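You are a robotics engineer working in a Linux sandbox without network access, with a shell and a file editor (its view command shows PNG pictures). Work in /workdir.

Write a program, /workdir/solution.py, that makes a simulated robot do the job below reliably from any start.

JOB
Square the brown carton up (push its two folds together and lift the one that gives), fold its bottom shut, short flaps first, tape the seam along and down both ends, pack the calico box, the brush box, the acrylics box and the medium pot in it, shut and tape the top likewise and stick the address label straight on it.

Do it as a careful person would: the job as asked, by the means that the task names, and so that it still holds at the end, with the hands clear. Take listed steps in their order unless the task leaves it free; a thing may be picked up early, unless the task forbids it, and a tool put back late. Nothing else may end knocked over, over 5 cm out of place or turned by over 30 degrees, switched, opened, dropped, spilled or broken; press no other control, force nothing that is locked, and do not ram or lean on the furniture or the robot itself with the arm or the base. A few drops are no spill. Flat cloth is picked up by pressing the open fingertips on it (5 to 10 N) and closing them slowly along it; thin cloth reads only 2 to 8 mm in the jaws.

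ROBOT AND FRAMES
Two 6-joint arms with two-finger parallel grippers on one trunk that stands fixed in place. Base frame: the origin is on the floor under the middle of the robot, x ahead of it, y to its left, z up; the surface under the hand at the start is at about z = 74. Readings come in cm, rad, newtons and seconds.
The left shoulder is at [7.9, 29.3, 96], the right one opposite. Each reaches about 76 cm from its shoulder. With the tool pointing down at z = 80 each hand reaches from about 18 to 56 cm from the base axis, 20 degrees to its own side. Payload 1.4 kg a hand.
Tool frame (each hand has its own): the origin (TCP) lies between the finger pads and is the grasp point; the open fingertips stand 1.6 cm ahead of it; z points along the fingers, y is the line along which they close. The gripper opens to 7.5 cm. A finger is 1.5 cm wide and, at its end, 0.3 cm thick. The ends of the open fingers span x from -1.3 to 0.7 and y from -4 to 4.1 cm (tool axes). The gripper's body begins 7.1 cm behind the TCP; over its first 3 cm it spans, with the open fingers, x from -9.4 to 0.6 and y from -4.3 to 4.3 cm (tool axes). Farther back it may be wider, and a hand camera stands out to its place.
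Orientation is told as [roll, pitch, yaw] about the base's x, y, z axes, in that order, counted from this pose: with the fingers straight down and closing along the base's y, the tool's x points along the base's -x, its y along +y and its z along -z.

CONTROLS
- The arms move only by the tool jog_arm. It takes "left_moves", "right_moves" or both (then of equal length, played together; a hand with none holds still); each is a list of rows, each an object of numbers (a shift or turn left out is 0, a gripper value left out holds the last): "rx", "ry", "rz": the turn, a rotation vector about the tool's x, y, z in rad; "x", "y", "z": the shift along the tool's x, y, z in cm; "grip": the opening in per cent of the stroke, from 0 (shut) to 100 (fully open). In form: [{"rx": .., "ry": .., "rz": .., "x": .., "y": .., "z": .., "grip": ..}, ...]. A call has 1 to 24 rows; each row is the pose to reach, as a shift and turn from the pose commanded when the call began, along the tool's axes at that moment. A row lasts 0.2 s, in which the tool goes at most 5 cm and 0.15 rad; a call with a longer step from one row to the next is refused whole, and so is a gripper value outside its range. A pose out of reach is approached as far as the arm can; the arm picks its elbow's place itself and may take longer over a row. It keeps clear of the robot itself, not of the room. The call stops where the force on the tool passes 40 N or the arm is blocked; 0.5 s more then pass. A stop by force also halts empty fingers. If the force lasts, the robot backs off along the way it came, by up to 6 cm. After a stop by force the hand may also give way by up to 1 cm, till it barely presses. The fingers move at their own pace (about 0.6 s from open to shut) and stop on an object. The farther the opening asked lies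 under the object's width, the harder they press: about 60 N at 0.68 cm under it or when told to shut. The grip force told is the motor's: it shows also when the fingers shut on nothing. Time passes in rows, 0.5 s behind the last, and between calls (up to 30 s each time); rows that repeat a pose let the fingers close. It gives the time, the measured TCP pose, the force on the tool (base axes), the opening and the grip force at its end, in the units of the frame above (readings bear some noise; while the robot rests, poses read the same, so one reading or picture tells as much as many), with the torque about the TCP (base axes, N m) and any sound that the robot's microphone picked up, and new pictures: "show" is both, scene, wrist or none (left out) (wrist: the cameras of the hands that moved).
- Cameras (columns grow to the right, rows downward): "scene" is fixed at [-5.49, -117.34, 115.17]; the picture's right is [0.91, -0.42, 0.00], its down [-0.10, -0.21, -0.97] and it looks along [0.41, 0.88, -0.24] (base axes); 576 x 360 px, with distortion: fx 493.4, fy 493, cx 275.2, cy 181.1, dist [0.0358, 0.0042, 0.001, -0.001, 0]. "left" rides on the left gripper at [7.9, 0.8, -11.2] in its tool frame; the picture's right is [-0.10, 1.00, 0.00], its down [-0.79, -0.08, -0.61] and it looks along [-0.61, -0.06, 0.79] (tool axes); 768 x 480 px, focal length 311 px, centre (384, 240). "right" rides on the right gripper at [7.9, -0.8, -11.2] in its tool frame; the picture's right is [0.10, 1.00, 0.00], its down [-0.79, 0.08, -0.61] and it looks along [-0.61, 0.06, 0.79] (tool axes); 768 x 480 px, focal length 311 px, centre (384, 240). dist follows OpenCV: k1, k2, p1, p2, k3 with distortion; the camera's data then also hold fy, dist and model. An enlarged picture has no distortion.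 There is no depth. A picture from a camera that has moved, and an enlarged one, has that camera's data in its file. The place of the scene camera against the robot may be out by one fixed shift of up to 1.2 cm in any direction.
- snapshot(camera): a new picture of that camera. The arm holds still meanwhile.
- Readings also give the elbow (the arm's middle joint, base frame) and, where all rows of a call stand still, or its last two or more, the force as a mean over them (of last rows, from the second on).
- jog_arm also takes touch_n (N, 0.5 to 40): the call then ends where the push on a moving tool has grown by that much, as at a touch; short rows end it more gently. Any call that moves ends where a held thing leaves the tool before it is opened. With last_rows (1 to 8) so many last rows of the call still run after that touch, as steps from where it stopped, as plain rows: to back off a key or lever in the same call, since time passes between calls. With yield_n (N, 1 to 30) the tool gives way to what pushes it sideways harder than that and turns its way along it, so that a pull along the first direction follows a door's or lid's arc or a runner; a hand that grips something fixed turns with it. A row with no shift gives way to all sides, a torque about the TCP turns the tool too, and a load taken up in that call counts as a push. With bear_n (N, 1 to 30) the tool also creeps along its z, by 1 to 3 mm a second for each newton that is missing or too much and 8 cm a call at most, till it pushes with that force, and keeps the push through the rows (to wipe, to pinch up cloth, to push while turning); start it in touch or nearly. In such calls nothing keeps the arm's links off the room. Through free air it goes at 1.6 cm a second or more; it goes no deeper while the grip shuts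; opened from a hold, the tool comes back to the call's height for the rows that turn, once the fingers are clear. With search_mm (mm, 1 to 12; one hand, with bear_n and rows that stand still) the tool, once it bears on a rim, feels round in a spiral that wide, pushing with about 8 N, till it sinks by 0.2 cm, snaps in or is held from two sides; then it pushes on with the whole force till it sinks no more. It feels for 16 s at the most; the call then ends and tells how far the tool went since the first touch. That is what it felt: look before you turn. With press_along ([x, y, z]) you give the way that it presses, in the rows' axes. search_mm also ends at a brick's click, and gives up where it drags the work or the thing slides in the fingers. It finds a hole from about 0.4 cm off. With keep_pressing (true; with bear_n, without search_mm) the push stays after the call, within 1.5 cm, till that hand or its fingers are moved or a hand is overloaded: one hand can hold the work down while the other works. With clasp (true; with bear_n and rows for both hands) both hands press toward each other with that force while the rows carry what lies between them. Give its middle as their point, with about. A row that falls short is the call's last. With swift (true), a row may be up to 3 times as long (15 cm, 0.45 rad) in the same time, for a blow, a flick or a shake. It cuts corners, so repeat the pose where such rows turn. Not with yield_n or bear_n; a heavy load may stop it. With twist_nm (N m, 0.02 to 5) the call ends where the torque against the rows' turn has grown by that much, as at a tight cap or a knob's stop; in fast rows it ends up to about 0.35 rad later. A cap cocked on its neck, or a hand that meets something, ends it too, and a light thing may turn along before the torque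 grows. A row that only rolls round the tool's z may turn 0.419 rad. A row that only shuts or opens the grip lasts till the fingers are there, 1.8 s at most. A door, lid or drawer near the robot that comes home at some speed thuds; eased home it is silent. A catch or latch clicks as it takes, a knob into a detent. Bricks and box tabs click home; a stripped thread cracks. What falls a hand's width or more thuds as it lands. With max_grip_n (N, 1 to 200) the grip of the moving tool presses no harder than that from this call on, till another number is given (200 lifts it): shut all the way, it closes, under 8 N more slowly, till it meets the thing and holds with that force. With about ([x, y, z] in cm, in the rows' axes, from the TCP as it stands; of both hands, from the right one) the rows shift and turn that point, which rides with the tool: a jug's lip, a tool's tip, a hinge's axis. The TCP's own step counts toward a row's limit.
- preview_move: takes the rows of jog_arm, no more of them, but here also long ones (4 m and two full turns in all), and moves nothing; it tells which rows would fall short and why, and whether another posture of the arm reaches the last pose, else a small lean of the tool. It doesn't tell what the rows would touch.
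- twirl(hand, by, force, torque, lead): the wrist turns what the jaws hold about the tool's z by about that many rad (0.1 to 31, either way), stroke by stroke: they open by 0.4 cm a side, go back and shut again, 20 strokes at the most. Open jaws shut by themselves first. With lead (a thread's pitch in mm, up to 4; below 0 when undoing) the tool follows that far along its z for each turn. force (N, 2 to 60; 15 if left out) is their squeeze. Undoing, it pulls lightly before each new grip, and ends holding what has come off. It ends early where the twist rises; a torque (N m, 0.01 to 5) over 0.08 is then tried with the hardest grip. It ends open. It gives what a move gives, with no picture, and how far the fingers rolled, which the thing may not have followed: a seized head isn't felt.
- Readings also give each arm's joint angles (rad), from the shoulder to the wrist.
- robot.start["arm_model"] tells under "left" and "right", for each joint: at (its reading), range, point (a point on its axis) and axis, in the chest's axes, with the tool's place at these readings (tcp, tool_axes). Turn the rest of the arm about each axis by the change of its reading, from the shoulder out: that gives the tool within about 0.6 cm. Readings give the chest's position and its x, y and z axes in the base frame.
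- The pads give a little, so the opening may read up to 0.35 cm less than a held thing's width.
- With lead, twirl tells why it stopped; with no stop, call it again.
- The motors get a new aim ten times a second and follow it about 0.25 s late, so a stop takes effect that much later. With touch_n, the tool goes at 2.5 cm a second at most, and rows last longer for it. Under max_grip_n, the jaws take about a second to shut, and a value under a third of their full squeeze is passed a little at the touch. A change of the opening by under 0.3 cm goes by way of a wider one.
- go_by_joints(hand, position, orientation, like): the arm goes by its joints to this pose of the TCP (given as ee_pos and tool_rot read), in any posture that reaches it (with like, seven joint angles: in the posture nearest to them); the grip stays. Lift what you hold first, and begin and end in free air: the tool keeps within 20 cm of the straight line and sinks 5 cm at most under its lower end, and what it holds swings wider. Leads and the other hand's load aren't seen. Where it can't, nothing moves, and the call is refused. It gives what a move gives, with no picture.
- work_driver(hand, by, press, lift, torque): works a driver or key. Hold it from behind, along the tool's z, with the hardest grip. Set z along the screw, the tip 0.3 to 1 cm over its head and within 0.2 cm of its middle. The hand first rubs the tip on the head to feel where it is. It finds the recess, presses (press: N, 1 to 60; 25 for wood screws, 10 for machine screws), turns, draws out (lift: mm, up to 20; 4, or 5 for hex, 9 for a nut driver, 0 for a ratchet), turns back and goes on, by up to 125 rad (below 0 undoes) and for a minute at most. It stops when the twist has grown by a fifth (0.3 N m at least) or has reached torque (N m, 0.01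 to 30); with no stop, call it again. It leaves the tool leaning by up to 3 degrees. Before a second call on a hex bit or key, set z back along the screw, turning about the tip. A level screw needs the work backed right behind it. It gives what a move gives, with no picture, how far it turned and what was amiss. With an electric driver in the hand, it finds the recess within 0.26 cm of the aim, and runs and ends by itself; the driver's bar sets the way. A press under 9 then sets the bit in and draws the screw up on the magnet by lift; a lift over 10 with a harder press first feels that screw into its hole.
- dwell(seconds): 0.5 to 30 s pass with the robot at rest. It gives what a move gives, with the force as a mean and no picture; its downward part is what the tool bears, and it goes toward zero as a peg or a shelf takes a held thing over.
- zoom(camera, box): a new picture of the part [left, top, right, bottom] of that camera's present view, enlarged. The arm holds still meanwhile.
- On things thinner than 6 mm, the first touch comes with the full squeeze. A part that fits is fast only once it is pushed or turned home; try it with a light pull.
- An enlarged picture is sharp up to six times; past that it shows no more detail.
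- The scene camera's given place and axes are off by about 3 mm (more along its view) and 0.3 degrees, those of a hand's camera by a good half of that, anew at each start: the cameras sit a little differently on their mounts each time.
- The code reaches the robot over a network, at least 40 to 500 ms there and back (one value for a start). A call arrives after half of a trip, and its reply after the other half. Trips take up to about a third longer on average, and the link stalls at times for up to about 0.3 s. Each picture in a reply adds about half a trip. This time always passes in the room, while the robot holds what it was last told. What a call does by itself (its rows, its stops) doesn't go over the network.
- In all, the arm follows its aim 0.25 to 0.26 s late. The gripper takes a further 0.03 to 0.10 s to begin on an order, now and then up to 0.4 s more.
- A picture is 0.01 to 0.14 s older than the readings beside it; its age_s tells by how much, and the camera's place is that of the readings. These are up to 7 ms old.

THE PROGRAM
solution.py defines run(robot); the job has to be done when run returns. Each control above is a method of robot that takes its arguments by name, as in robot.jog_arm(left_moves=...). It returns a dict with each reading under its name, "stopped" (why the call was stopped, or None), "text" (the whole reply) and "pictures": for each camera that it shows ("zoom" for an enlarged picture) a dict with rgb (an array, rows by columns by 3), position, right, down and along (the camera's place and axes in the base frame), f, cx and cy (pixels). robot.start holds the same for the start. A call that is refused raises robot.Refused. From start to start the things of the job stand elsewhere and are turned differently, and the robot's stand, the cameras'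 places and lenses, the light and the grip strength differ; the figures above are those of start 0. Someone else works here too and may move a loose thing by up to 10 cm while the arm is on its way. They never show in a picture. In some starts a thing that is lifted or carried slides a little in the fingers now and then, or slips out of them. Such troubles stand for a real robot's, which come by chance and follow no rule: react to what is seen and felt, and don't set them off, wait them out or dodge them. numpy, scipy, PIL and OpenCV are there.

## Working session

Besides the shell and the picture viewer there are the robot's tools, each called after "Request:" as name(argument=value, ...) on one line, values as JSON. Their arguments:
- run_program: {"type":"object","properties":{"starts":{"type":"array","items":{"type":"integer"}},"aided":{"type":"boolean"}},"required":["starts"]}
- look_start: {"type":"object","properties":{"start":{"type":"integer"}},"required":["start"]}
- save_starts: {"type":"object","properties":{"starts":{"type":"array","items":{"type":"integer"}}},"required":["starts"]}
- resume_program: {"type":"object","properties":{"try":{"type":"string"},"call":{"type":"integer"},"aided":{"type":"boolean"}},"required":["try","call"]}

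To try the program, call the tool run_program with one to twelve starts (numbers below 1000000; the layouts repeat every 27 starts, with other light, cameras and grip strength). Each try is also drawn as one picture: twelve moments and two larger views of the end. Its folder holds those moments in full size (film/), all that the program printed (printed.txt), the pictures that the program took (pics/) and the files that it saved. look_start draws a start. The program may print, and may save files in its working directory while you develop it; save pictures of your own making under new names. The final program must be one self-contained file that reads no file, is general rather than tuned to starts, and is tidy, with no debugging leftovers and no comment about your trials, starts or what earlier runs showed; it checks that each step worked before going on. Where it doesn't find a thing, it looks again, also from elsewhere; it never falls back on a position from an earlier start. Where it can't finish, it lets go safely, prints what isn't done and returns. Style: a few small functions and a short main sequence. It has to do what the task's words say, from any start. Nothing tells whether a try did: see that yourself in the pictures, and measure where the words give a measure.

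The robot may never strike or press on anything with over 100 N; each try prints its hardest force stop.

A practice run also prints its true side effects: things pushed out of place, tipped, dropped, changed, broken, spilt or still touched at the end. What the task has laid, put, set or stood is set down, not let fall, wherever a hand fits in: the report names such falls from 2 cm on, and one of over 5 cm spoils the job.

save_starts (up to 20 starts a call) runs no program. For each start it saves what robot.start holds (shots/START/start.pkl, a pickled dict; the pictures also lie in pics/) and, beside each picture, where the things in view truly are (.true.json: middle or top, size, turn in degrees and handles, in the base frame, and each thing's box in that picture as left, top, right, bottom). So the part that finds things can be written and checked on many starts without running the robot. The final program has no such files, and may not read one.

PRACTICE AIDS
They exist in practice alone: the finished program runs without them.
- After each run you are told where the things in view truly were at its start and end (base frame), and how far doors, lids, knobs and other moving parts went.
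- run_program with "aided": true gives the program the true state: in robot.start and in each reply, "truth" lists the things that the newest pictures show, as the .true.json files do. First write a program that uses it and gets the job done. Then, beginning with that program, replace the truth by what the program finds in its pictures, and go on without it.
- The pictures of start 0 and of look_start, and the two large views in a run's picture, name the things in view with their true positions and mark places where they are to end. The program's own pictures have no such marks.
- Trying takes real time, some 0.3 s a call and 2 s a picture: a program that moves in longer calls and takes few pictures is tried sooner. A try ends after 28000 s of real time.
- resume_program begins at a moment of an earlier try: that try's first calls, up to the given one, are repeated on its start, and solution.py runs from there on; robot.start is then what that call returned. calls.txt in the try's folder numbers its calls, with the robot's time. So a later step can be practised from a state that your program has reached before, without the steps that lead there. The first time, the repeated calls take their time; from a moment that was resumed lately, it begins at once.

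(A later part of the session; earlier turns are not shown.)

```bash
cd /workdir && cat src/i_pack.py src/z_dev.py tools/dry.py tools/sub.py tools/env.py tools/ck.py
```

```text
# ---------------------------------------------------------------- packing and labelling

def packing_style(bench, thing, T, y):
    """How the right hand can grasp a thing at a pose so that both fit into the carton, or None."""
    styles = {(bearing, along, lean, side): abs(lean) / 20 for bearing, along, lean, side in thing.styles()
              if -20 <= lean <= 10 and abs(0.19 * lean + along) < 2 - thing.size[0] / 35 * (along != 0) and side * y >= 0}
    return next((style for cost, _, style in bench.holds(thing, T, [bench.rig.right], styles) if cost < 2.5), None)


def lower_in(bench, thing, lean, y, z):
    """Set the held thing down in the carton, so far from its middle and so high; tells whether it lies there."""
    rig, carton, arm = bench.rig, bench.carton, bench.rig.right

    def inside(y, z):
        return carton.pose @ shift(0, y, z) @ thing.grasp(0, -0.19 * lean, lean, 2.6 * y)
    rig.swing(PARK['left'], inside(0, 19.5), over=20, hold=3)
    carton.find([rig.look('right')], 10); print('inhand',thing.name[:3],lean,inhand(thing))
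    if not has(arm, thing):
        return False
    rig.move(right=inside(0, 18.5), speed=6)
    rig.settle('right', tries=1)
    rig.move(right=[inside(0, 7.5), inside(y, 7), inside(y, z - 0.2)], speed=9); say('in','r'); shot('in',carton.mouth[:3,3],18)
    if not has(arm, thing) or arm.pose[2, 3] > inside(y, carton.rim - thing.size[2] - 0.5)[2, 3]:
        return False
    let_go(rig, arm, thing.size[1] + 1)
    rig.move(right=[inside(0, 10), inside(0, 18)]); say('out'); shot('out',cams='r')
    return True


def pack(bench, thing, y, z):
    """Put a thing in the carton with the right hand, after bringing it within that hand's reach."""
    relay = np.r_[apply(bench.carton.pose, [-20, 7, 0])[:2], 30]
    for _ in range(6):
        style = packing_style(bench, thing, thing.pose, y); print('style',thing.name[:3],style,thing.values)
        if style is None:
            carry(bench, thing, lambda: (
                place for place in bench.places(thing, relay, range(-180, 180, 20), bench.others(thing), 2)
                if all(packing_style(bench, thing, shift(d, d) @ on_table(*place), y) for d in (0.6, -0.6))))
        elif take(bench, thing, bench.rig.right, thing.grasp(*style)) and lower_in(bench, thing, style[2], y, z):
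            return bench.things.remove(thing)
        else:
            let_go(bench.rig, bench.rig.right, thing.size[1] + 1)
            bench.locate(thing)
    raise Unfinished(f'the {thing.name} could not be packed')


def pack_goods(bench):
    calico, brush, acrylics, pot = bench.goods
    for lower, upper, y in ((calico, brush, -3.7), (acrylics, pot, 3.2)):
        pack(bench, lower, y, 0.75)
        pack(bench, upper, y, 0.75 + lower.size[2])


def label_grasp(bench):
    """The hand's pose on the label's free end, as straight and as level as reach and room allow."""
    B = bench.label.pose @ shift(-3.1, 0, 7.45)
    for dip, bearing in sorted(lattice(range(15, 36, 4), range(-60, 1, 10)), key=lambda way: way[0] - way[1] / 2):
        grasp = hand_at(FREE, toward(bearing, dip), toward(bearing + 90, 0))
        path = [B @ shift(*step) @ grasp for step in (-5 * toward(bearing, 0), FREE, (-8, 0, 1))]
        if all(bench.rig.left.ik(T)[1] > 0.02 and bench.clearance(apply(T, hull(3)), bench.label) > 1.2 for T in path):
            return grasp, bearing
    raise Unfinished('the label is out of reach')


def peel_label(bench):
    """Pinch the label's free end and draw it off its feeder; gives the hand's pose on it."""
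    rig = bench.rig
    B = bench.locate(bench.label) @ shift(-3.1, 0, 7.45)
    grasp, bearing = label_grasp(bench)
    bench.visit(rig.left, B @ shift(*-5 * toward(bearing, 0)) @ grasp, 3)
    rig.settle('left')
    rig.move(B @ grasp, speed=4, hold=2)
    rig.grip(10, left=0); say(f'pinch {bearing}','l'); shot('pinch',cams='l')
    rig.move([B @ shift(x, 0, z) @ grasp for x, z in ((-3, 0.3), (-8, 1), (-9, 8))], speed=4); shot('peeled',cams='l')
    return grasp


def stick_label(bench):
    """Lay the label on the left long flap, far end first, and dab it down."""
    rig, grasp = bench.rig, peel_label(bench)
    K = bench.carton.mouth @ shift(0, 4.3, 0.35)

    def held(x, z):
        return K @ shift(x, 0, z) @ turn('y', 18) @ grasp

    def dab(x, z, press=0):
        return K @ hand_at([x, 0, z], toward(120, 50), -UP), -press * UP
    rig.swing(held(-0.8, 5.5), dab(8, 4)[0], over=K[2, 3] - TABLE + 8, grips=dict(right=0))
    rig.settle(*HANDS)
    rig.move([held(-1, 4.5), held(-1.9, 3), held(-2.3, 2), held(-2.4, 1)], speed=3); shot('low',K[:3,3],14)
    rig.move(right=[dab(3, 2), dab(3, 0.3), dab(3, 0.3, 6)], speed=6)
    rig.move(held(-2.4, 1.6), grips=dict(left=1.6), hold=2)
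    rig.move([held(-2.4, 1.6) @ shift(z=-back) for back in (2.5, 7)], speed=4)
    for x in (0, -3, 3):
        rig.move(right=[(rig.right.fk(rig.right.goal), FREE), shift(z=1.5) @ rig.right.fk(rig.right.goal),
                        dab(x, 1.8), dab(x, 0.3), dab(x, 0.3, 7)], speed=8, hold=2)
    rig.move(right=[dab(3, 0.3), dab(3, 4)])
    bench.locate(bench.carton)


# ================================================================ DEV HARNESS
import pickle, os, traceback, time
np.set_printoptions(precision=1, suppress=True, linewidth=220)
_out = None
def print(*a):
    global _out
    if _out is None: _out = open('out.txt', 'a')
    _out.write(' '.join(str(x) for x in a) + '\n'); _out.flush()
class Rec:
    def __init__(s, robot, n=0):
        s.__dict__.update(r=robot, n=n, start=robot.start, Refused=robot.Refused, truth={}, t=robot.start.get('time', 0), log=[], fresh=set())
        s.note(robot.start)
    def note(s, r):
        s.fresh = set()
        for t in r.get('truth', []):
            k = t['name'].replace('brown carton ', ''); s.truth[k] = t; s.fresh.add(k)
        s.t = r.get('time', s.t)
    def __getattr__(s, k):
        if k.startswith('__'): raise AttributeError(k)
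        def call(**kw):
            s.n += 1
            r = getattr(s.r, k)(**kw); s.note(r)
            s.log.append((s.n, k, {a: b for a, b in r.items() if a not in ('pictures', 'text')}))
            extra = [l for l in r.get('text', '').split('\n') if not l.startswith(('time', 'left_', 'right_', 'chest', 'left joints', 'right joints', 'stops so')) and 'it has an f' not in l and l]
            if extra and k != 'snapshot': print(f'   [{s.n}] !!', ' / '.join(extra)[:300])
            return r
        return call
G = {}
def _v(a, k=1): return ','.join(f'{x:.{k}f}' for x in a).replace('-0.0', '0').replace('0.', '.') if np.abs(a).max() < 10 else ','.join(f'{x:.{k}f}' for x in a)
def state():
    R = G['rec']; T = R.truth; b = G['S'].get('bench'); o = ''
    f = lambda k: f"{T[k]['now']:.0f}" if k in R.fresh else '?'
    if not T or not b: return o
    tv = true_values(b.carton)
    if tv is not None: o += f"C{_v(apply(inv(b.carton.pose), [*tv[:2], 0])[:2])} y{wrap(tv[2] - b.carton.values[2]):.0f} "
    if 'brown carton' in R.fresh: o += f"t{T['brown carton']['tilt']} "
    o += 'W' + f('left wall' if 'left wall' in R.fresh else 'right wall')
    e = {'bottom up': 'bottom', 'upright': 'top'}.get(b.carton.stance)
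    if e: o += ' F ' + ' '.join(f(f'{k} {e} flap') for k in (('right', 'back', 'left', 'front') if e != 'top' else ('right', 'front', 'left', 'back')))
    return o
def say(tag, *hands):
    R = G['rec']; rig = G['rig']; o = f'[{R.n}] {tag}'
    for h in hands:
        a = rig.arms[{'l': 'left', 'r': 'right'}.get(h, h)]; g = a.fk(a.goal)
        b = G['S'].get('bench'); C = b.carton.pose[:3, :3] if b else np.eye(3)
        o += f" {h[0]} d{_v((apply(a.pose, a.tip) - apply(g, a.tip)) @ C)} F{_v(a.felt() @ C, 0)}"
    st = state(); a, _, b = st.partition('W'); print(o, '|', a.replace(' t90 ', '').replace(' t0 ', ''), 'W' + b if b != G.get('lastW') else ''); G['lastW'] = b
def shot(tag, at=None, r=22, cams=()):
    R = G['rec']
    if at is not None:
        v = G['scene']; u = v.project(at); s = r * v.K[0, 0] / np.linalg.norm(np.array(at) - v.T[:3, 3]); s = min(s, 287)
        x, y = np.clip(u[0], s, 576 - s), np.clip(u[1], s / 1.6, 360 - s / 1.6)
        p = R.zoom(camera='scene', box=[float(b) for b in (x - s, y - s / 1.6, x + s, y + s / 1.6)])['pictures']['zoom']
        keep(tag + '_s', View(p))
    for c in cams: keep(tag + '_' + c[0], G['rig'].look({'l': 'left', 'r': 'right', 's': 'scene'}.get(c, c)))
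def keep(tag, view):
    R = G['rec']; os.makedirs('v', exist_ok=True)
    cv2.imwrite(f'v/{R.n:03d}_{tag}.jpg', view.rgb[:, :, ::-1], [1, 95])
    d = dict(view.__dict__); d['arm'] = None; d['hand'] = view.arm.hand if view.arm else None; d['truth'] = {k: R.truth[k] for k in R.fresh}
    d['poses'] = {h: a.pose for h, a in G['rig'].arms.items()}; d['joints'] = {h: a.joints for h, a in G['rig'].arms.items()}; d['widths'] = {h: a.width for h, a in G['rig'].arms.items()}
    d['rgb'] = cv2.imencode('.png', view.rgb)[1]; d['free'] = cv2.imencode('.png', view.free)[1]
    d = {k: v for k, v in d.items() if not k.startswith('_')}
    pickle.dump(d, open(f'v/{R.n:03d}_{tag}.pkl', 'wb'))
class _P(pickle.Pickler):
    def persistent_id(s, o):
        if o is G['rig']: return 'rig'
        if isinstance(o, type) and globals().get(o.__name__) is o and o.__module__ == Thing.__module__: return o.__name__
class _U(pickle.Unpickler):
    def persistent_load(s, k): return G.get('rig') if k == 'rig' else globals()[k]
def checkpoint(name):
    import io
    R = G['rec']; rig = G['rig']; b = io.BytesIO(); _P(b).dump(G['S'])
    pickle.dump(dict(n=R.n, arms={h: a.__dict__ for h, a in rig.arms.items()}, S=b.getvalue(), truth=R.truth, start=G['start'], name=name), open(f'ck_{name}.pkl', 'wb'))
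    print(f'== checkpoint {name} at call {R.n}, {R.t:.0f} s, real {time.time()-G["t0"]:.0f}')
def true_values(th):
    R = G['rec']; T = R.truth; k = {'tape gun': 'red tape gun', 'carton': 'brown carton'}.get(th.name, th.name)
    if th.name != 'carton':
        if k not in R.fresh: return None
        return np.r_[T[k]['centre'][:2], th.values[2] + wrap(T[k]['yaw'] + 90 * ('label' in k) - th.values[2], th.symmetry)]
    for a, b in (('left wall', 'right wall'),):
        if a in R.fresh and b in R.fresh:
            p, q = np.array(T[a]['centre']), np.array(T[b]['centre'])
            return np.r_[(p + q)[:2] / 2, heading(q - p), T[a]['now']]
def _hook(cls):
    f = cls.find
    def find(th, views, reach, *a):
        k = dict(flaps=getattr(th, 'stance', 'lying') != 'lying')
        if G.get('dry') and len(views) < 8: return True
        t = time.process_time(); ok = f(th, views, reach, *a); tv = true_values(th)
        if len(views) < 8: views[-1].info = th.name, th.values.copy(), getattr(th, 'stance', ''), ok; keep('f' + th.name[:3], views[-1])
        if len(views) < 8 or not ok: print(f"[{G['rec'].n}] find {th.name[:6]} {'' if ok else 'FAILED'} s{G['support']:.2f} {_v(th.values[:4])} {_v(th.values[4:8], 0) if k.get('flaps') else ''}", '' if tv is None else f'err {_v(th.values[:len(tv)] - tv)}', state().split('W')[-1] if k.get('flaps') else '')
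        return ok
    cls.find = find
_hook(Thing); _hook(Carton)
def _accept(th, values, support, f=Thing.accept): G['support'] = support; return f(th, values, support)
Thing.accept = _accept
def _survey(rig, f=survey):
    V = f(rig)
    for i, v in enumerate(V): keep(f'sv{i:02d}', v)
    return V
survey = _survey
def _has(arm, th, f=has): return True if G.get('dry') else f(arm, th)
has = _has
def run(robot):
    import io, glob
    G['t0'] = time.time(); cv2.setNumThreads(1); ck = None
    if RESUME:
        cks = [pickle.load(open(f, 'rb')) for f in glob.glob(RESUME)]
        ck = min(cks, key=lambda c: sum(np.abs(c['arms'][h]['motors'] - np.delete(robot.start[h + '_joint angles'], 2)).sum() for h in HANDS) + abs(c['start']['pictures']['scene']['f'] - robot.start.get('pictures', {}).get('scene', c['start']['pictures']['scene'])['f']))
    G['rec'] = R = Rec(robot, ck['n'] if ck else 0)
    G['start'] = R.start = ck['start'] if ck else robot.start
    G['rig'] = rig = Rig(R); G['scene'] = View(R.start['pictures']['scene']); G['S'] = {}
    if ck:
        for h, d in ck['arms'].items(): rig.arms[h].__dict__.update(d)
        R.truth = {**ck['truth'], **R.truth}; G['S'] = _U(io.BytesIO(ck['S'])).load(); G['from'] = ck['name']
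    try:
        experiment(rig, G['S'])
    except Exception as e:
        print('EXC', repr(e), ' > '.join(f'{f.name}:{f.lineno}' for f in traceback.extract_tb(e.__traceback__)[1:]))
    print(f'end {R.n} calls {R.t:.0f} s real {time.time()-G["t0"]:.0f} cpu {time.process_time():.0f}')
    pickle.dump(R.log, open('log.pkl', 'wb'))
# dry run of solution.py with an ideal robot from saved survey views: python3 tools/dry.py [run dirs]
import sys,pickle,os,glob,re
os.environ['OPENBLAS_NUM_THREADS']='1'
import numpy as np,cv2
dirs=[os.path.abspath(d if '/' in d else sorted(glob.glob(f'/workdir/runs/*_start{d}/v/*_sv15.pkl'))[-1].split('/v/')[0]) for d in sys.argv[1:] or ['0']]
os.makedirs('/workdir/tmp/dry',exist_ok=True);os.chdir('/workdir/tmp/dry')
for d in dirs:
    open('out.txt','w').close()
    g={'__name__':'sol'};exec(compile(open('/workdir/solution.py').read().replace('np.arange(-9.5, -15, -0.8)','np.arange(-9.9, -12.4, -0.8)'),'/workdir/solution.py','exec'),g)
    c=dict(g)
    for f in('body','clash'): exec(open(f'/workdir/tools/{f}.py').read(),c)
    G=g['G']; G['dry']=True; resumed=g['RESUME'] and len(sys.argv)==1
    ck=pickle.load(open(sorted(glob.glob(g['RESUME']))[0] if resumed else d+'/ck_cal.pkl','rb'))
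    if not resumed: g['RESUME']=None
    def survey(rig):
        V=[]
        for f in sorted(glob.glob(d+'/v/*_sv*.pkl')):
            e=pickle.load(open(f,'rb')); v=g['View'].__new__(g['View']); v.__dict__.update(e); v.rgb=cv2.imdecode(e['rgb'],1); v.free=cv2.imdecode(e['free'],0); v.grey=rig.arms[v.hand].grey; V.append(v)
        for h,a in rig.arms.items(): a.__dict__.update(ck['arms'][h])
        return V
    g['survey']=survey; g['checkpoint']=lambda n:g['print']('--',n); g['keep']=g['shot']=lambda *a,**k:None
    _b={}
    def env():
        b=G['S'].get('bench'); B={}
        for th in b.things if b else []:
            if th.name=='carton':
                for i,s in enumerate(th.shape(th.values)): B[f'carton{i}']=(c['Cvx'](s),np.eye(4))
            else:
                for i,s in enumerate(th.bulk()):
                    k=th.name[:5]+str(i)
                    if k not in _b: _b[k]=c['Cvx'](s if k=='addre0' else np.r_[s,s*[1,1,0]])
                    B[k]=(_b[k],th.pose)
        return B
    class Fake:
        class Refused(Exception): pass
        def __init__(s):
            s.start=dict(ck['start']);s.start.pop('truth',None);s.a={h:g['Arm'](h,s.start) for h in g['HANDS']};s.q={h:ck['arms'][h]['sent'] for h in s.a};s.w={h:ck['arms'][h]['width'] for h in s.a};s.t=0
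        def jog_arm(s,**k):
            r=dict(s.start,text='',stopped=None); Q={}; arms=G['rig'].arms
            for h,a in s.a.items():
                T=a.fk(s.q[h]);worst=9;A=arms[h];Q[h]=[]; w0=s.w[h]
                for m in k.get(h+'_moves',[]):
                    s.q[h],room=a.ik(T@g['pose']([m['x'],m['y'],m['z']],g['matrix']([m['rx'],m['ry'],m['rz']])));s.w[h]=m.get('grip',s.w[h]/.075)*.075
                lag=A.lead*g['FRICTION']/(g['FRICTION']+g['PLAY'])+A.strain(A.goal)
                r[h+'_joint angles']=list(np.insert(s.q[h]-lag-A.bias,2,0));r[h+'_gripper_width']=s.w[h]
            s.t+=.2*max(len(k.get(h+'_moves',[])) for h in s.a)+.8; r['time']=s.t
            return r
        def snapshot(s,camera): return dict(pictures=ck['start']['pictures'])
        def zoom(s,camera,box): return dict(pictures={'zoom':ck['start']['pictures']['scene']})
        def dwell(s,seconds): s.t+=seconds; return s.jog_arm()
    rj=g['Rig'].run_joints
    def run_joints(rig,paths,grips=None,**k):
        import inspect
        E=env(); W={}; moving=inspect.stack()[1][3]=="move"; n=max(map(len,paths.values())); o=[]
        for h,p in paths.items():
            q=np.array([s[0] for s in p])-rig.arms[h].offset; x=np.maximum(g['LIMITS'][:,0]-q,q-g['LIMITS'][:,1]).max(0)
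            if x.max()>0.005: o.append(f'limit {h} J{x.argmax()+1} {x.max():.2f}')
        for i in sorted(set(list(range(1,n,2))+[n-1])):
            B={}
            for h,a in rig.arms.items():
                w=np.atleast_1d((grips or {}).get(h,a.width)); w=np.interp(i/max(n-1,1),np.linspace(0,1,len(w)),w)
                B[h]=c['arm_bodies'](a,paths[h][i][0] if h in paths else a.goal,max(w,2*(a.weight>0)),G.get('held') if h=='right' and a.weight else None)
            D={'LR':(c['nearest'](B['left'],B['right']),2.5)}
            for h in paths:
                D[h[0]+'E']=c['nearest'](B[h],{k:v for k,v in E.items() if not(k.startswith('tape') and rig.arms[h].weight) and not(k.startswith('carton') and moving)},('tipA','tipB')),(3 if G.get('held') is not None and h=='right' else 0.6)
                D[h[0]+'T']=c['lowest'](B[h],('tipA','tipB','groll','groller','gplate','ghandle')),0.8; D[h[0]+'K']=c['nearest'](B[h],c['TRUNK'],('upper',)),2.5
            for key,(dd,lim) in D.items():
                if dd[0]<lim and (key not in W or dd<W[key][0]): W[key]=dd,i
        o+=[f'{key} {dd[0]:.1f} {dd[1]}-{dd[2]} @{i+1}/{n}' for key,(dd,i) in W.items()]
        if o: g['print']('  ','>'.join(f'{f[3]}' for f in inspect.stack()[1:5][::-1] if f[3] not in('run','experiment','<lambda>','steps','move')),G['rec'].n,'; '.join(o))
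        return rj(rig,paths,grips,**k)
    g['Rig'].run_joints=run_joints
    mv=g['Rig'].move
    def move(rig,left=None,right=None,**k):
        import inspect
        for h,w in zip(g['HANDS'],(left,right)):
            if w is None: continue
            a=rig.arms[h]; e=np.max([g['gap'](T@g['shift'](*a.tip),a.fk(a.posture(T))@g['shift'](*a.tip)) for T,_ in a.stages(w)[1:]],axis=0)
            if e[0]>.1 or e[1]>1: f=inspect.stack()[1]; g['print'](f'   lean {f[3]}:{f[2]} {h} {e[0]:.1f}cm {e[1]:.0f}deg')
        return mv(rig,left,right,**k)
    g['Rig'].move=move
    g['run'](Fake())
    print('## dry',d[-10:] if not resumed else 'resume')
    for l in open('out.txt').read().split('\n'):
        if l and not l.startswith(('[','inhand')): print(l[:220])
def sub(p,*pairs):
    p='/workdir/'+p; s=open(p).read()
    for a,b in zip(pairs[::2],pairs[1::2]):
        if isinstance(a,tuple): i=s.index(a[0]); j=s.index(a[1],i) if a[1] else len(s); s=s[:i]+b+s[j:]; continue
        assert s.count(a)==1,(p,a,s.count(a)); s=s.replace(a,b)
    open(p,'w').write(s)
import glob,os,pickle,sys,json
os.environ['OPENBLAS_NUM_THREADS']='1'
for f in sorted(glob.glob('/workdir/src/[a-y]_*.py')): exec(compile(open(f).read(),f,'exec'))
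np.set_printoptions(precision=2,suppress=True,linewidth=220)
sys.path.insert(0,'/workdir/tools')
from mont import mont
def load(f):
    d=pickle.load(open(f,'rb')); v=View.__new__(View); v.__dict__.update(d)
    v.rgb=cv2.imdecode(d['rgb'],1); v.free=cv2.imdecode(d['free'],0); v.name=f; return v
def start(s): return pickle.load(open(f'/workdir/shots/{s}/start.pkl','rb'))
def truth0(s):
    T={}
    for c in ['scene','left','right']:
        for t in json.load(open(f'/workdir/shots/{s}/pics/000_{c}.true.json'))['things']: T[t['name'].replace('brown carton ','')]=t
    return T
def draw_box(im,v,T,size,col=(0,255,0),k=1):
    P=np.array([[a,b,c] for a in(-1,1) for b in(-1,1) for c in(-1,1)])*np.array(size)/2; uv=((v.project(apply(T,P))+.5)*k-.5)
    for i in range(8):
        for b in(1,2,4):
            if not i&b: cv2.line(im,tuple((uv[i]*16).astype(int).tolist()),tuple((uv[i|b]*16).astype(int).tolist()),col,1,cv2.LINE_AA,4)
def draw_line(im,v,P,col=(0,255,0),closed=False,k=1):
    cv2.polylines(im,[(((v.project(P)+.5)*k-.5)*16).astype(np.int32)],closed,col,1,cv2.LINE_AA,4)

def survey_views(d):
    V=[load(f) for f in sorted(glob.glob(d+'/v/*_sv*.pkl'))]
    for v in V: v.grey=np.median(V[HANDS.index(v.hand)].rgb[380:450,250:500],axis=(0,1))
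    return V,pickle.load(open(d+'/ck_cal.pkl','rb'))['truth']
import io
class _U(pickle.Unpickler):
    def persistent_load(s,k): return s.rig if k=='rig' else globals()[k]
def bench_of(f):
    ck=pickle.load(open(f,'rb'))
    class Rb: start=ck['start']
    rig=Rig(Rb)
    for h,d in ck['arms'].items(): rig.arms[h].__dict__.update(d)
    u=_U(io.BytesIO(ck['S'])); u.rig=rig; S=u.load(); return S['bench'],S,ck
def draw_map(b,k=4,extra=()):
    im=cv2.resize(np.dstack([b.bare*60+30]*3).astype(np.uint8),None,fx=k,fy=k,interpolation=0); px=lambda p:((np.array(p)[...,:2]-b.CORNER[:2]+.5)*k).round().astype(np.int32)
    for th in list(b.things)+list(extra):
        for s in th.bulk(): cv2.polylines(im,[cv2.convexHull(px(apply(th.pose,s)))],True,(0,255,255) if th in b.things else (0,0,255),1)
    for a in b.rig.arms.values(): cv2.circle(im,tuple(px(a.base).tolist()),48*k,(255,100,0),1)
    for x in range(0,100,10):
        for y in range(-90,60,10): cv2.circle(im,tuple(px([x,y]).tolist()),1+(x%50==0 and y%50==0)*2,(255,255,255),-1)
    return im.transpose(1,0,2)[::-1,::-1][5*k:85*k,10*k:145*k]
```

```bash
cd /workdir && ls runs/072_start0/ && ./go pack runs/072_start0/ck_over.pkl
```

```text
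calls.txt
ck_over.pkl
film
film.png
log.pkl
out.txt
pics
printed.txt
solution.py
v
07:08:35
## dry resume
style cal (0, 2.5, -20, -12) [40.4  4.1 14.4]
style bru None [42.5 11.3 22. ]
style bru (0, 2.5, -10, 0) [36.9  5.3 30. ]
style acr (0, np.float64(2.8), -20, 12) [30.3 20.4 -3.9]
style med None [57.8 25.1 -0.5]
style med (20, np.float64(-0.0), 0, 0) [36.9  3.8 30. ]
   lean lower_in:1385 right 0.0cm 3deg
   lean lower_in:1391 right 0.0cm 3deg
-- pack
end 256 calls 131 s real 4 cpu 4
```

Request:
resume_program(try="072_start0", call=190, aided=true)

```text
start 0: the program ran to its end; ended at 637 s after 97 calls; force stops 0; side effects: none; picture: runs/074_start0/film.png
truly, at the start (base frame, cm): brown carton middle [52.0, -15.9, 74.2], turned -97.0 degrees; calico box middle [40.8, 2.0, 75.8], turned 14.0 degrees; brown carton inside top [47.8, -15.3, 81.8], turned -97.0 degrees; brush box middle [42.7, 11.3, 75.0], turned 22.0 degrees; acrylics box middle [30.5, 20.4, 75.7], turned 176.0 degrees; medium pot middle [58.1, 25.1, 75.9], turned -75.0 degrees; address label middle [61.5, 11.3, 81.5], turned -99.0 degrees; brown carton front bottom flap middle [43.4, -14.8, 74.2], turned to 0.0 degrees (shut 90.0, open 0.0); brown carton back bottom flap middle [41.5, -29.6, 75.1], turned to 0.0 degrees (shut 90.0, open 0.0); brown carton left bottom flap middle [44.3, -11.3, 74.8], turned to 0.0 degrees (shut 90.0, open 0.0); brown carton right bottom flap middle [41.5, -33.2, 74.4], turned to -0.0 degrees (shut 90.0, open 0.0); brown carton back wall middle [50.1, -30.7, 75.1], turned to 178.0 degrees (shut 90.0, open 0.0); brown carton left wall middle [52.5, -12.4, 74.8], turned to 2.0 degrees (shut 90.0, open 0.0); brown carton right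 wall middle [49.7, -34.2, 74.4], turned to 2.0 degrees (shut 90.0, open 0.0); brown carton front top flap middle [60.6, -17.0, 74.2], turned to 0.0 degrees (shut 90.0, open 0.0); brown carton back top flap middle [58.7, -31.8, 75.1], turned to 0.0 degrees (shut 90.0, open 0.0)
truly, at the end (base frame, cm): brown carton middle [51.0, -8.3, 79.0], turned -41.0 degrees; calico box middle [44.4, -18.9, 76.5], turned -35.0 degrees; brown carton inside top [45.9, -14.1, 74.8], turned -41.0 degrees; brush box middle [41.9, -18.0, 79.3], turned -40.0 degrees; acrylics box middle [48.5, -12.7, 76.4], turned 133.0 degrees; medium pot middle [46.4, -11.1, 80.0], turned -140.0 degrees; address label middle [61.5, 11.3, 81.5], turned -99.0 degrees; brown carton back top flap middle [41.5, -20.2, 87.6], turned to 1.7 degrees (shut 90.0, open 0.0); brown carton front top flap middle [51.0, -8.4, 87.6], turned to 0.2 degrees (shut 90.0, open 0.0); brown carton left top flap middle [37.7, -6.9, 87.2], turned to -1.4 degrees (shut 90.0, open 0.0); brown carton right top flap middle [54.6, -21.7, 87.2], turned to -0.0 degrees (shut 90.0, open 0.0); brown carton back wall middle [41.4, -20.3, 79.0], turned to 92.6 degrees (shut 90.0, open 0.0); brown carton left wall middle [37.8, -7.0, 79.0], turned to 87.4 degrees (shut 90.0, open 0.0); brown carton right wall middle [54.6, -21.7, 79.0], turned to 87.4 degrees (shut 90.0, open 0.0); brown carton back bottom flap middle [43.9, -17.5, 74.2], turned to 90.0 degrees (shut 90.0, open 0.0); brown carton left bottom flap middle [40.7, -9.4, 74.5], turned to 89.7 degrees (shut 90.0, open 0.0)
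truly, parts that move: brown carton front bottom flap turns from 90 (shut) to 0 (open) degrees: 0 at the start, 0 to 90.1 on the way, 90 at the end; brown carton back bottom flap turns from 90 (shut) to 0 (open) degrees: 0 at the start, 0 to 90.3 on the way, 90 at the end; brown carton left bottom flap turns from 90 (shut) to 0 (open) degrees: 0 at the start, 0 to 90 on the way, 89.7 at the end; brown carton right bottom flap turns from 90 (shut) to 0 (open) degrees: -0 at the start, -0 to 90 on the way, 89.7 at the end; brown carton back wall turns from 90 (shut) to 0 (open) degrees: 178 at the start, 92.6 to 178 on the way, 92.6 at the end; brown carton left wall turns from 90 (shut) to 0 (open) degrees: 2 at the start, 2 to 87.4 on the way, 87.4 at the end; brown carton right wall turns from 90 (shut) to 0 (open) degrees: 2 at the start, 2 to 87.4 on the way, 87.4 at the end; brown carton front top flap turns from 90 (shut) to 0 (open) degrees: 0 at the start, 0 to 0.9 on the way, 0.2 at the end
```

```bash
cd /workdir && ./show 4 420 '*_[io]*'
```

```text
07:12:19
## runs/074_start0
style cal (0, 2.5, -20, -12) [40.4  4.1 14.4]
[192] find calico  s0.94 41.2,5.1,15.5  err -.1,.1,.5 
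[199] find carton FAILED s0.21 46.7,-15.0,-43.2,92.9 3,3,2,2 err -.3,.2,.4,5.5 87 F -0 1 0 2
inhand cal -20 1.6,.2,-.2 tilt 4
[202] in r d-.3,-.1,.3 F1,-1,-1 | C-.3,-.3 y-0 W87 F -0 1 -2 2
[206] out | C-.2,-.6 y-1 W87 F -0 0 -2 2
style bru None [42.5 11.3 22. ]
[209] find brush   s0.90 41.9,11.1,19.4  err -.7,-.4,-1.6 
style bru (0, 2.5, -10, 0) [36.9  5.3 30. ]
[220] find brush   s0.72 38.9,6.9,32.8  err 1.6,1.6,.8 
[224] find brush   s0.79 37.1,5.0,31.1  err -.2,-.3,-.9 
style bru (0, 2.5, -10, 0) [37.1  5.  31.1]
[226] find brush   s0.89 37.0,5.6,32.6  err -.3,.3,.6 
[233] find carton FAILED s0.28 46.7,-15.0,-43.2,92.9 3,3,2,2 err .5,.3,.8,5.5 87 F -0 0 -2 2
inhand bru -10 1.9,.3,.7 tilt 2
[236] in r d-.7,-.1,.4 F1,-0,-2 | C-.2,-.6 y-1 
[240] out | C-.2,-.6 y-1 
style acr (0, np.float64(2.8), -20, 12) [30.3 20.4 -3.9]
[243] find acryli  s0.90 30.4,20.7,-3.3  err -.1,.3,.7 
[250] find carton  s0.65 45.6,-15.0,-44.0,92.7 2,3,2,3 err -.6,.3,-.1,5.3 87 F -0 0 -2 2
inhand acr -20 1.8,.2,.4 tilt 10
[253] in r d-1.0,.8,1.2 F3,0,-4 | C.1,.3 y1 
[257] out | C0,.9 y3 W87 F -0 0 -1 2
style med None [57.8 25.1 -0.5]
[260] find medium  s0.83 57.6,24.7,-0.2  err -.5,-.4,2.8 
   [268] !! the left forearm leant on something, up to 6 N
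style med (20, np.float64(-0.0), 0, 0) [36.   3.9 30. ]
[271] find medium  s0.84 35.8,4.2,30.4  err -.2,.6,1.4 
[279] find carton  s0.76 44.7,-14.1,-43.7,93.9 -3,-2,2,7 err -1.5,.2,-2.5,6.5 87 F -0 0 -1 2
inhand med 0 -.2,.3,.6 tilt 3
[282] in r d-.9,.4,.3 F2,-1,-0 | t90  W87 F ? 0 -1 2
[286] out | C1.3,.9 y3 W87 F -0 0 -1 2
== checkpoint pack at call 287, 637 s, real 145
end 287 calls 637 s real 145 cpu 7
```

View /workdir/tmp/a.png

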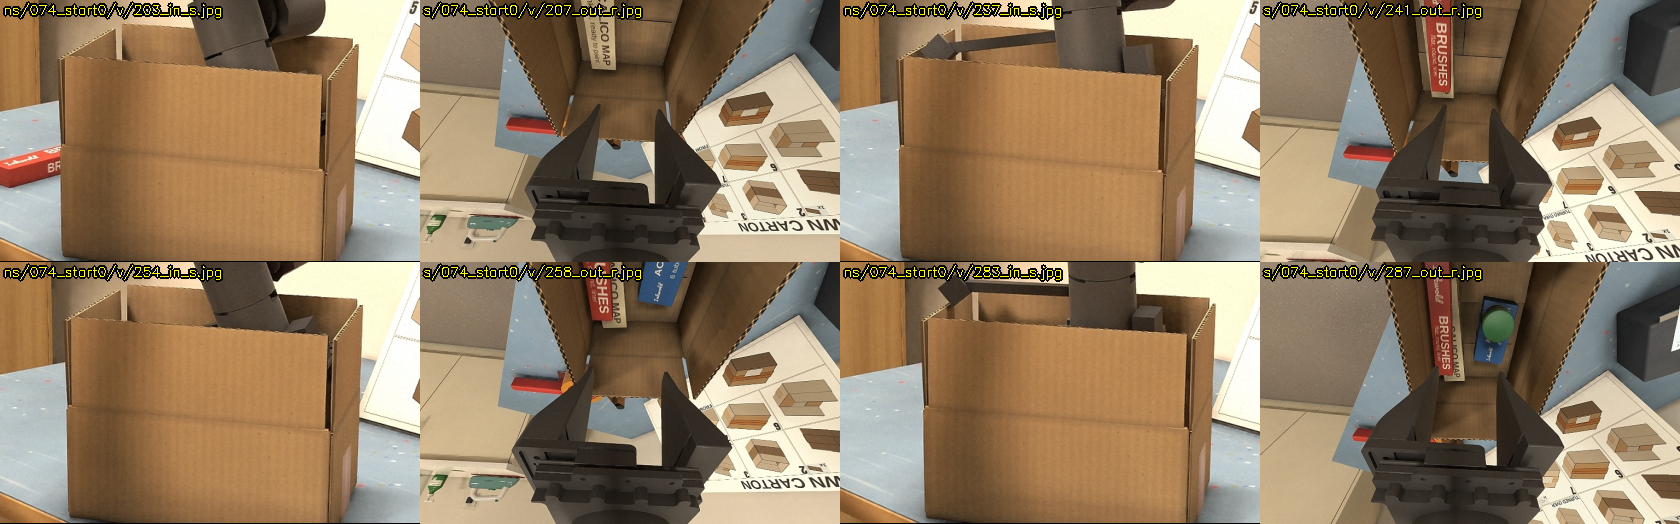

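```bash
cd /workdir && sed -n '264,271p' runs/074_start0/calls.txt | cut -c1-200; ./go end runs/074_start0/ck_pack.pkl
```

```text
264 598.3 s jog_arm
265 599.9 s jog_arm
266 603.1 s jog_arm
267 604.3 s jog_arm
268 606.1 s jog_arm
269 607.5 s jog_arm
270 612.8 s jog_arm
271 612.8 s snapshot
07:12:27
## dry resume
   lean fold_short_flaps:1184 right 0.0cm 6deg
   lean fold_right_flap:1195 right 0.0cm 1deg
   fold_shut>fold_left_flap 303 LR 1.4 tipB-body @14/15
   fold_shut>fold_left_flap 304 LR 1.8 tipA-body @2/13
-- fold2
   lean along_seam:1302 left 0.0cm 7deg
   run_tape>along_seam 326 lE 0.2 cam-addre1 @9/9
   down_near_end>roll 333 rK 0.2 motor-trunk @16/16
   lean down_near_end:1310 left 0.0cm 10deg
   roll_to>roll 335 rK 0.2 motor-trunk @4/6
   down_near_end>roll 336 rK 1.0 motor-trunk @2/2
   roll_to>roll 337 rK 1.0 motor-trunk @2/3
   roll_to>roll 338 rK 1.0 motor-trunk @7/7
   down_near_end>roll 339 rK 1.1 motor-trunk @2/13
   lean run_tape:1329 left 0.0cm 1deg
   tape_seam>let_go 346 rE -1.0 finA-tape 0 @1/1
   tape_seam>let_go 347 rE 1.5 finA-tape 0 @2/3
tape 1,1,1,2,1,1,1,0,1,1,1,1,1,0,1,1,1,1
-- tape2
-- label
   carry>let_go 380 rE -0.2 finA-tape 1 @1/1
   carry>let_go 381 rE 0.6 finA-tape 1 @2/3
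-- back
-- end
end 383 calls 257 s real 7 cpu 7
```

Request:
resume_program(try="074_start0", call=287, aided=true)

```text
start 0: the program ran to its end; ended at 906 s after 117 calls; force stops 0; side effects: none; picture: runs/075_start0/film.png
truly, at the start (base frame, cm): brown carton middle [52.0, -15.9, 74.2], turned -97.0 degrees; calico box middle [40.8, 2.0, 75.8], turned 14.0 degrees; brown carton inside top [47.8, -15.3, 81.8], turned -97.0 degrees; brush box middle [42.7, 11.3, 75.0], turned 22.0 degrees; acrylics box middle [30.5, 20.4, 75.7], turned 176.0 degrees; medium pot middle [58.1, 25.1, 75.9], turned -75.0 degrees; address label middle [61.5, 11.3, 81.5], turned -99.0 degrees; brown carton front bottom flap middle [43.4, -14.8, 74.2], turned to 0.0 degrees (shut 90.0, open 0.0); brown carton back bottom flap middle [41.5, -29.6, 75.1], turned to 0.0 degrees (shut 90.0, open 0.0); brown carton left bottom flap middle [44.3, -11.3, 74.8], turned to 0.0 degrees (shut 90.0, open 0.0); brown carton right bottom flap middle [41.5, -33.2, 74.4], turned to -0.0 degrees (shut 90.0, open 0.0); brown carton back wall middle [50.1, -30.7, 75.1], turned to 178.0 degrees (shut 90.0, open 0.0); brown carton left wall middle [52.5, -12.4, 74.8], turned to 2.0 degrees (shut 90.0, open 0.0); brown carton right wall middle [49.7, -34.2, 74.4], turned to 2.0 degrees (shut 90.0, open 0.0); brown carton front top flap middle [60.6, -17.0, 74.2], turned to 0.0 degrees (shut 90.0, open 0.0); brown carton back top flap middle [58.7, -31.8, 75.1], turned to 0.0 degrees (shut 90.0, open 0.0)
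truly, at the end (base frame, cm): brown carton middle [50.8, -6.2, 79.0], turned -46.0 degrees; address label middle [48.4, -8.7, 84.0], turned -137.0 degrees; used round brush middle [24.1, 53.8, 84.1], turned -45.0 degrees; used flat brush middle [25.1, 54.1, 84.6], turned -45.0 degrees; brown carton back top flap middle [43.0, -14.8, 83.8], turned to 90.0 degrees (shut 90.0, open 0.0); brown carton back wall middle [40.3, -17.5, 79.0], turned to 92.6 degrees (shut 90.0, open 0.0); brown carton right top flap middle [50.6, -17.2, 83.4], turned to 89.9 degrees (shut 90.0, open 0.0); brown carton right wall middle [53.4, -19.8, 79.0], turned to 87.4 degrees (shut 90.0, open 0.0); brown carton back bottom flap middle [43.0, -14.8, 74.2], turned to 90.0 degrees (shut 90.0, open 0.0); brown carton front top flap middle [48.1, -8.9, 83.8], turned to 90.2 degrees (shut 90.0, open 0.0)
truly, parts that move: brown carton front bottom flap turns from 90 (shut) to 0 (open) degrees: 0 at the start, 0 to 90 on the way, 90 at the end; brown carton back bottom flap turns from 90 (shut) to 0 (open) degrees: 0 at the start, 0 to 90.1 on the way, 90 at the end; brown carton left bottom flap turns from 90 (shut) to 0 (open) degrees: 0 at the start, 0 to 89.8 on the way, 89.7 at the end; brown carton right bottom flap turns from 90 (shut) to 0 (open) degrees: -0 at the start, -0 to 89.8 on the way, 89.7 at the end; brown carton back wall turns from 90 (shut) to 0 (open) degrees: 178 at the start, 92.5 to 178 on the way, 92.6 at the end; brown carton left wall turns from 90 (shut) to 0 (open) degrees: 2 at the start, 2 to 87.5 on the way, 87.4 at the end; brown carton right wall turns from 90 (shut) to 0 (open) degrees: 2 at the start, 2 to 87.5 on the way, 87.4 at the end; brown carton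 front top flap turns from 90 (shut) to 0 (open) degrees: 0 at the start, 0 to 90.3 on the way, 90.2 at the end
```

```bash
cd /workdir && ./show 4 420 '*'
```

```text
07:21:13
## runs/075_start0
   [288] !! left hand out of reach, approached as far as the arm can: row 22 (row 22: the arm would meet the robot's body; short by 0.3 cm and 0.0 rad)
[291] short l d.9,.4,1.1 F0,-1,-8 r d-.5,0,-1.2 F-1,-1,-1 | C1.2,.9 y3 W87 F 82 0 72 0
[292] far l d.1,.6,.0 F0,-1,-7 r d-.8,-.8,-1.3 F1,0,-2 | C1.2,.9 y3 W87 F 105 0 90 0
[293] shut l d0,.0,.4 F2,-0,-6 | C1.2,.9 y3 W87 F 105 0 84 0
[294] roll l d.0,-.6,.6 F-2,2,-3 | C1.2,1.1 y1 W87 F 105 0 96 56
[295] took r d-.4,.1,-.4 F0,-0,-4 | C1.2,1.1 y1 W87 F 89 0 96 57
[296] off r d-2.1,-.1,-.3 F2,0,-3 | C-1.0,2.4 y-3 W87 F 89 0 85 49
[297] first r d-1.9,0,-.4 F2,-1,-10 | C-.9,2.4 y-2 W87 F 90 0 90 90
[299] find carton  s0.78 45.7,-11.9,-44.1,92.3 90,5,90,92  87 F 90 0 90 90
[302] pinch 0.3 l d0,.1,-.1 F-1,-0,1 | C-.1,-.1 y-2 W87 F 90 1 90 90
[304] 75 l d-.4,.1,-.3 F2,0,1 r d-1.9,-.1,-.4 F2,-1,-10 | C-.1,-.1 y-1 W88 F 90 74 90 90
[307] pre | t90  W88 F 90 39 90 90
[308] 90 l d.0,-.3,.1 F-1,0,-8 r d-1.9,-.1,-.4 F2,-1,-10 | t90  W88 F 90 88 90 90
[309] held l d0,-.2,.0 F-1,0,-9 | t90  
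[311] find carton  s0.78 45.5,-11.9,-44.9,92.9 92,91,93,92 err -.1,.0,.6,5.4 88 F 90 88 90 90
== checkpoint fold2 at call 311, 704 s, real 103
[313] find tape g  s0.79 58.1,-46.7,43.8  err -.5,-.2,-.2 
[319] find tape g  s0.76 58.3,-46.4,44.5  err -.2,-.1,1.5 
[323] 14.5,-5.0,8.0 r d-1.0,-.4,-.9 F-0,-1,2 | C.1,.0 y-1 W87 F 90 88 90 90
[324] 12.6,-5.0,5.0 r d.7,-.3,-.6 F-1,-1,2 | C.1,.0 y-1 
   [325] !! heard: rip
[325] 12.7,-5.0,5.0,-5.0,0.0 r d.4,.0,-.4 F-6,-1,2 | C.1,.0 y-1 
   [326] !! heard: snap, rip, rip
[326] 13.1,-0.8,5.0,-5.0,0.0 r d.0,-.6,-.7 F-5,-1,2 | C.1,.0 y-1 W88 F 90 88 90 90
[327] 13.1,-0.4,5.0,-5.0,0.0 r d.1,-.6,-.7 F-5,-0,2 | C.1,.0 y-1 
[328] 13.1,2.4,2.0 r d-.7,-.3,-.4 F-0,-1,1 | C.1,.0 y-1 
[329] 9.6,2.3,.0,.0,.0 r d-.3,-.3,-.5 F0,0,1 | C.1,.0 y-1 
[330] 9.7,1.0,.0 r d-.4,.4,.1 F0,-1,1 | C.1,.0 y-1 
   [331] !! heard: rip
[331] 9.3,1.1,.0,-.3,-7.0 r d-.2,.4,.1 F-0,-0,-7 | C.1,.0 y-1 W88 F 90 90 90 90
   [332] !! heard: rip, rip
[332] 5.7,1.2,10.0,-0.5,-7.0 r d.9,0,0 F-1,-0,-6 | C.1,.0 y-1 
[333] 5.2,1.2,10.0,-0.5,-7.0 r d1.4,-.1,0 F-1,-1,-5 | C.1,.0 y-1 
[334] 4.7,1.2,10.0,-0.5,-7.0 r d1.0,-.2,-.1 F-1,-0,-6 | C.1,.0 y-1 
   [336] !! heard: rip, rip
[336] -2.0,1.1,25.0,-0.8,-7.5 r d.8,-.2,.2 F-1,0,-7 | C.1,.0 y-1 
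[337] -2.5,1.1,25.0,-0.8,-7.5 r d1.1,-.3,.2 F-2,-1,-6 | C.1,.0 y-1 
[338] -2.9,1.1,25.0,-0.8,-7.5 r d1.1,-.3,.2 F-1,0,-7 | C.1,.0 y-1 
   [339] !! heard: rip, rip
[339] -7.5,1.3,38.0,-0.8,-7.5 r d1.0,-.1,.2 F-1,-1,-7 | C.1,.0 y-1 
[340] -8.1,1.3,38.0,-0.8,-7.5 r d1.1,-.2,.2 F-1,-0,-8 | C.1,.0 y-1 
[341] -8.4,1.3,38.0,-0.8,-7.5 r d.8,-.1,.1 F-1,-0,-8 | C.1,.0 y-1 
   [342] !! heard: rip
[342] -9.6,1.4,42.0,-0.8,-7.5 r d.7,-.3,.1 F-1,-0,-7 | C.1,.0 y-1 
[343] -10.0,1.4,42.0,-0.8,-7.5 r d.9,-.3,.0 F-1,-0,-8 | C.1,.0 y-1 
[344] -13.5,0.6,47.0 r d.2,-.6,-.7 F-0,-0,1 | C.1,.0 y-1 
[345] brace l d-.4,-.8,-.5 F1,1,-13 | C.1,.0 y-1 
[346] -13.5,-1.4,47.0,0.0,0.0 r d-.1,-.3,-.4 F1,1,-1 | C.1,.0 y-1 
[347] -12.3,-1.4,47.0 r d-1.4,.8,-.2 F1,-0,-1 | C.1,.0 y-1 
   [348] !! heard: rip
[348] -13.7,-1.4,47.0,6.0,0.0 r d.3,-.3,-.1 F4,-1,1 | C.1,.0 y-1 
   [349] !! heard: rip, snap, rip
[349] -13.4,-5.6,47.0,6.0,0.0 r d-.1,.1,.1 F7,1,-3 | C.1,.0 y-1 
   [351] !! heard: snap
[351] -15.8,-5.0,28.0 r d-.3,-.8,-1.1 F0,1,-1 | C.1,.0 y-1 W87 F 90 90 90 90
[354] 24.0,4.0,10.0 r d.8,-.4,-.2 F-1,-0,0 | t90  
[357] laid r d-.1,.3,-.1 F-0,-1,0 | t90  W87 F 90 90 ? 90
[361] find carton  s0.92 45.5,-11.8,-46.7,93.3 94,93,95,91 err -.1,.1,-1.1,5.9 87 F 90 90 90 90
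tape 13,13,14,42,36,32,53,52,47,47,44,47,48,50,51,51,51,53
== checkpoint tape2 at call 365, 824 s, real 266
[367] find addres  s0.93 61.7,11.1,-9.1  err .2,-.2,-.1 
[373] pinch 0.0 l d.3,0,.3 F-1,-1,0 | C.1,0 y1 W87 F 90 90 90 90
[392] find carton  s0.79 45.4,-11.7,-45.0,93.1 94,95,97,89 err -.1,.2,.4,5.7 87 F 90 90 90 90
== checkpoint label at call 392, 881 s, real 325
[394] find tape g  s0.94 58.0,-46.4,43.7  err -.5,-.4,-.3 
== checkpoint back at call 403, 901 s, real 338
== checkpoint end at call 404, 906 s, real 340
end 404 calls 906 s real 340 cpu 7
```

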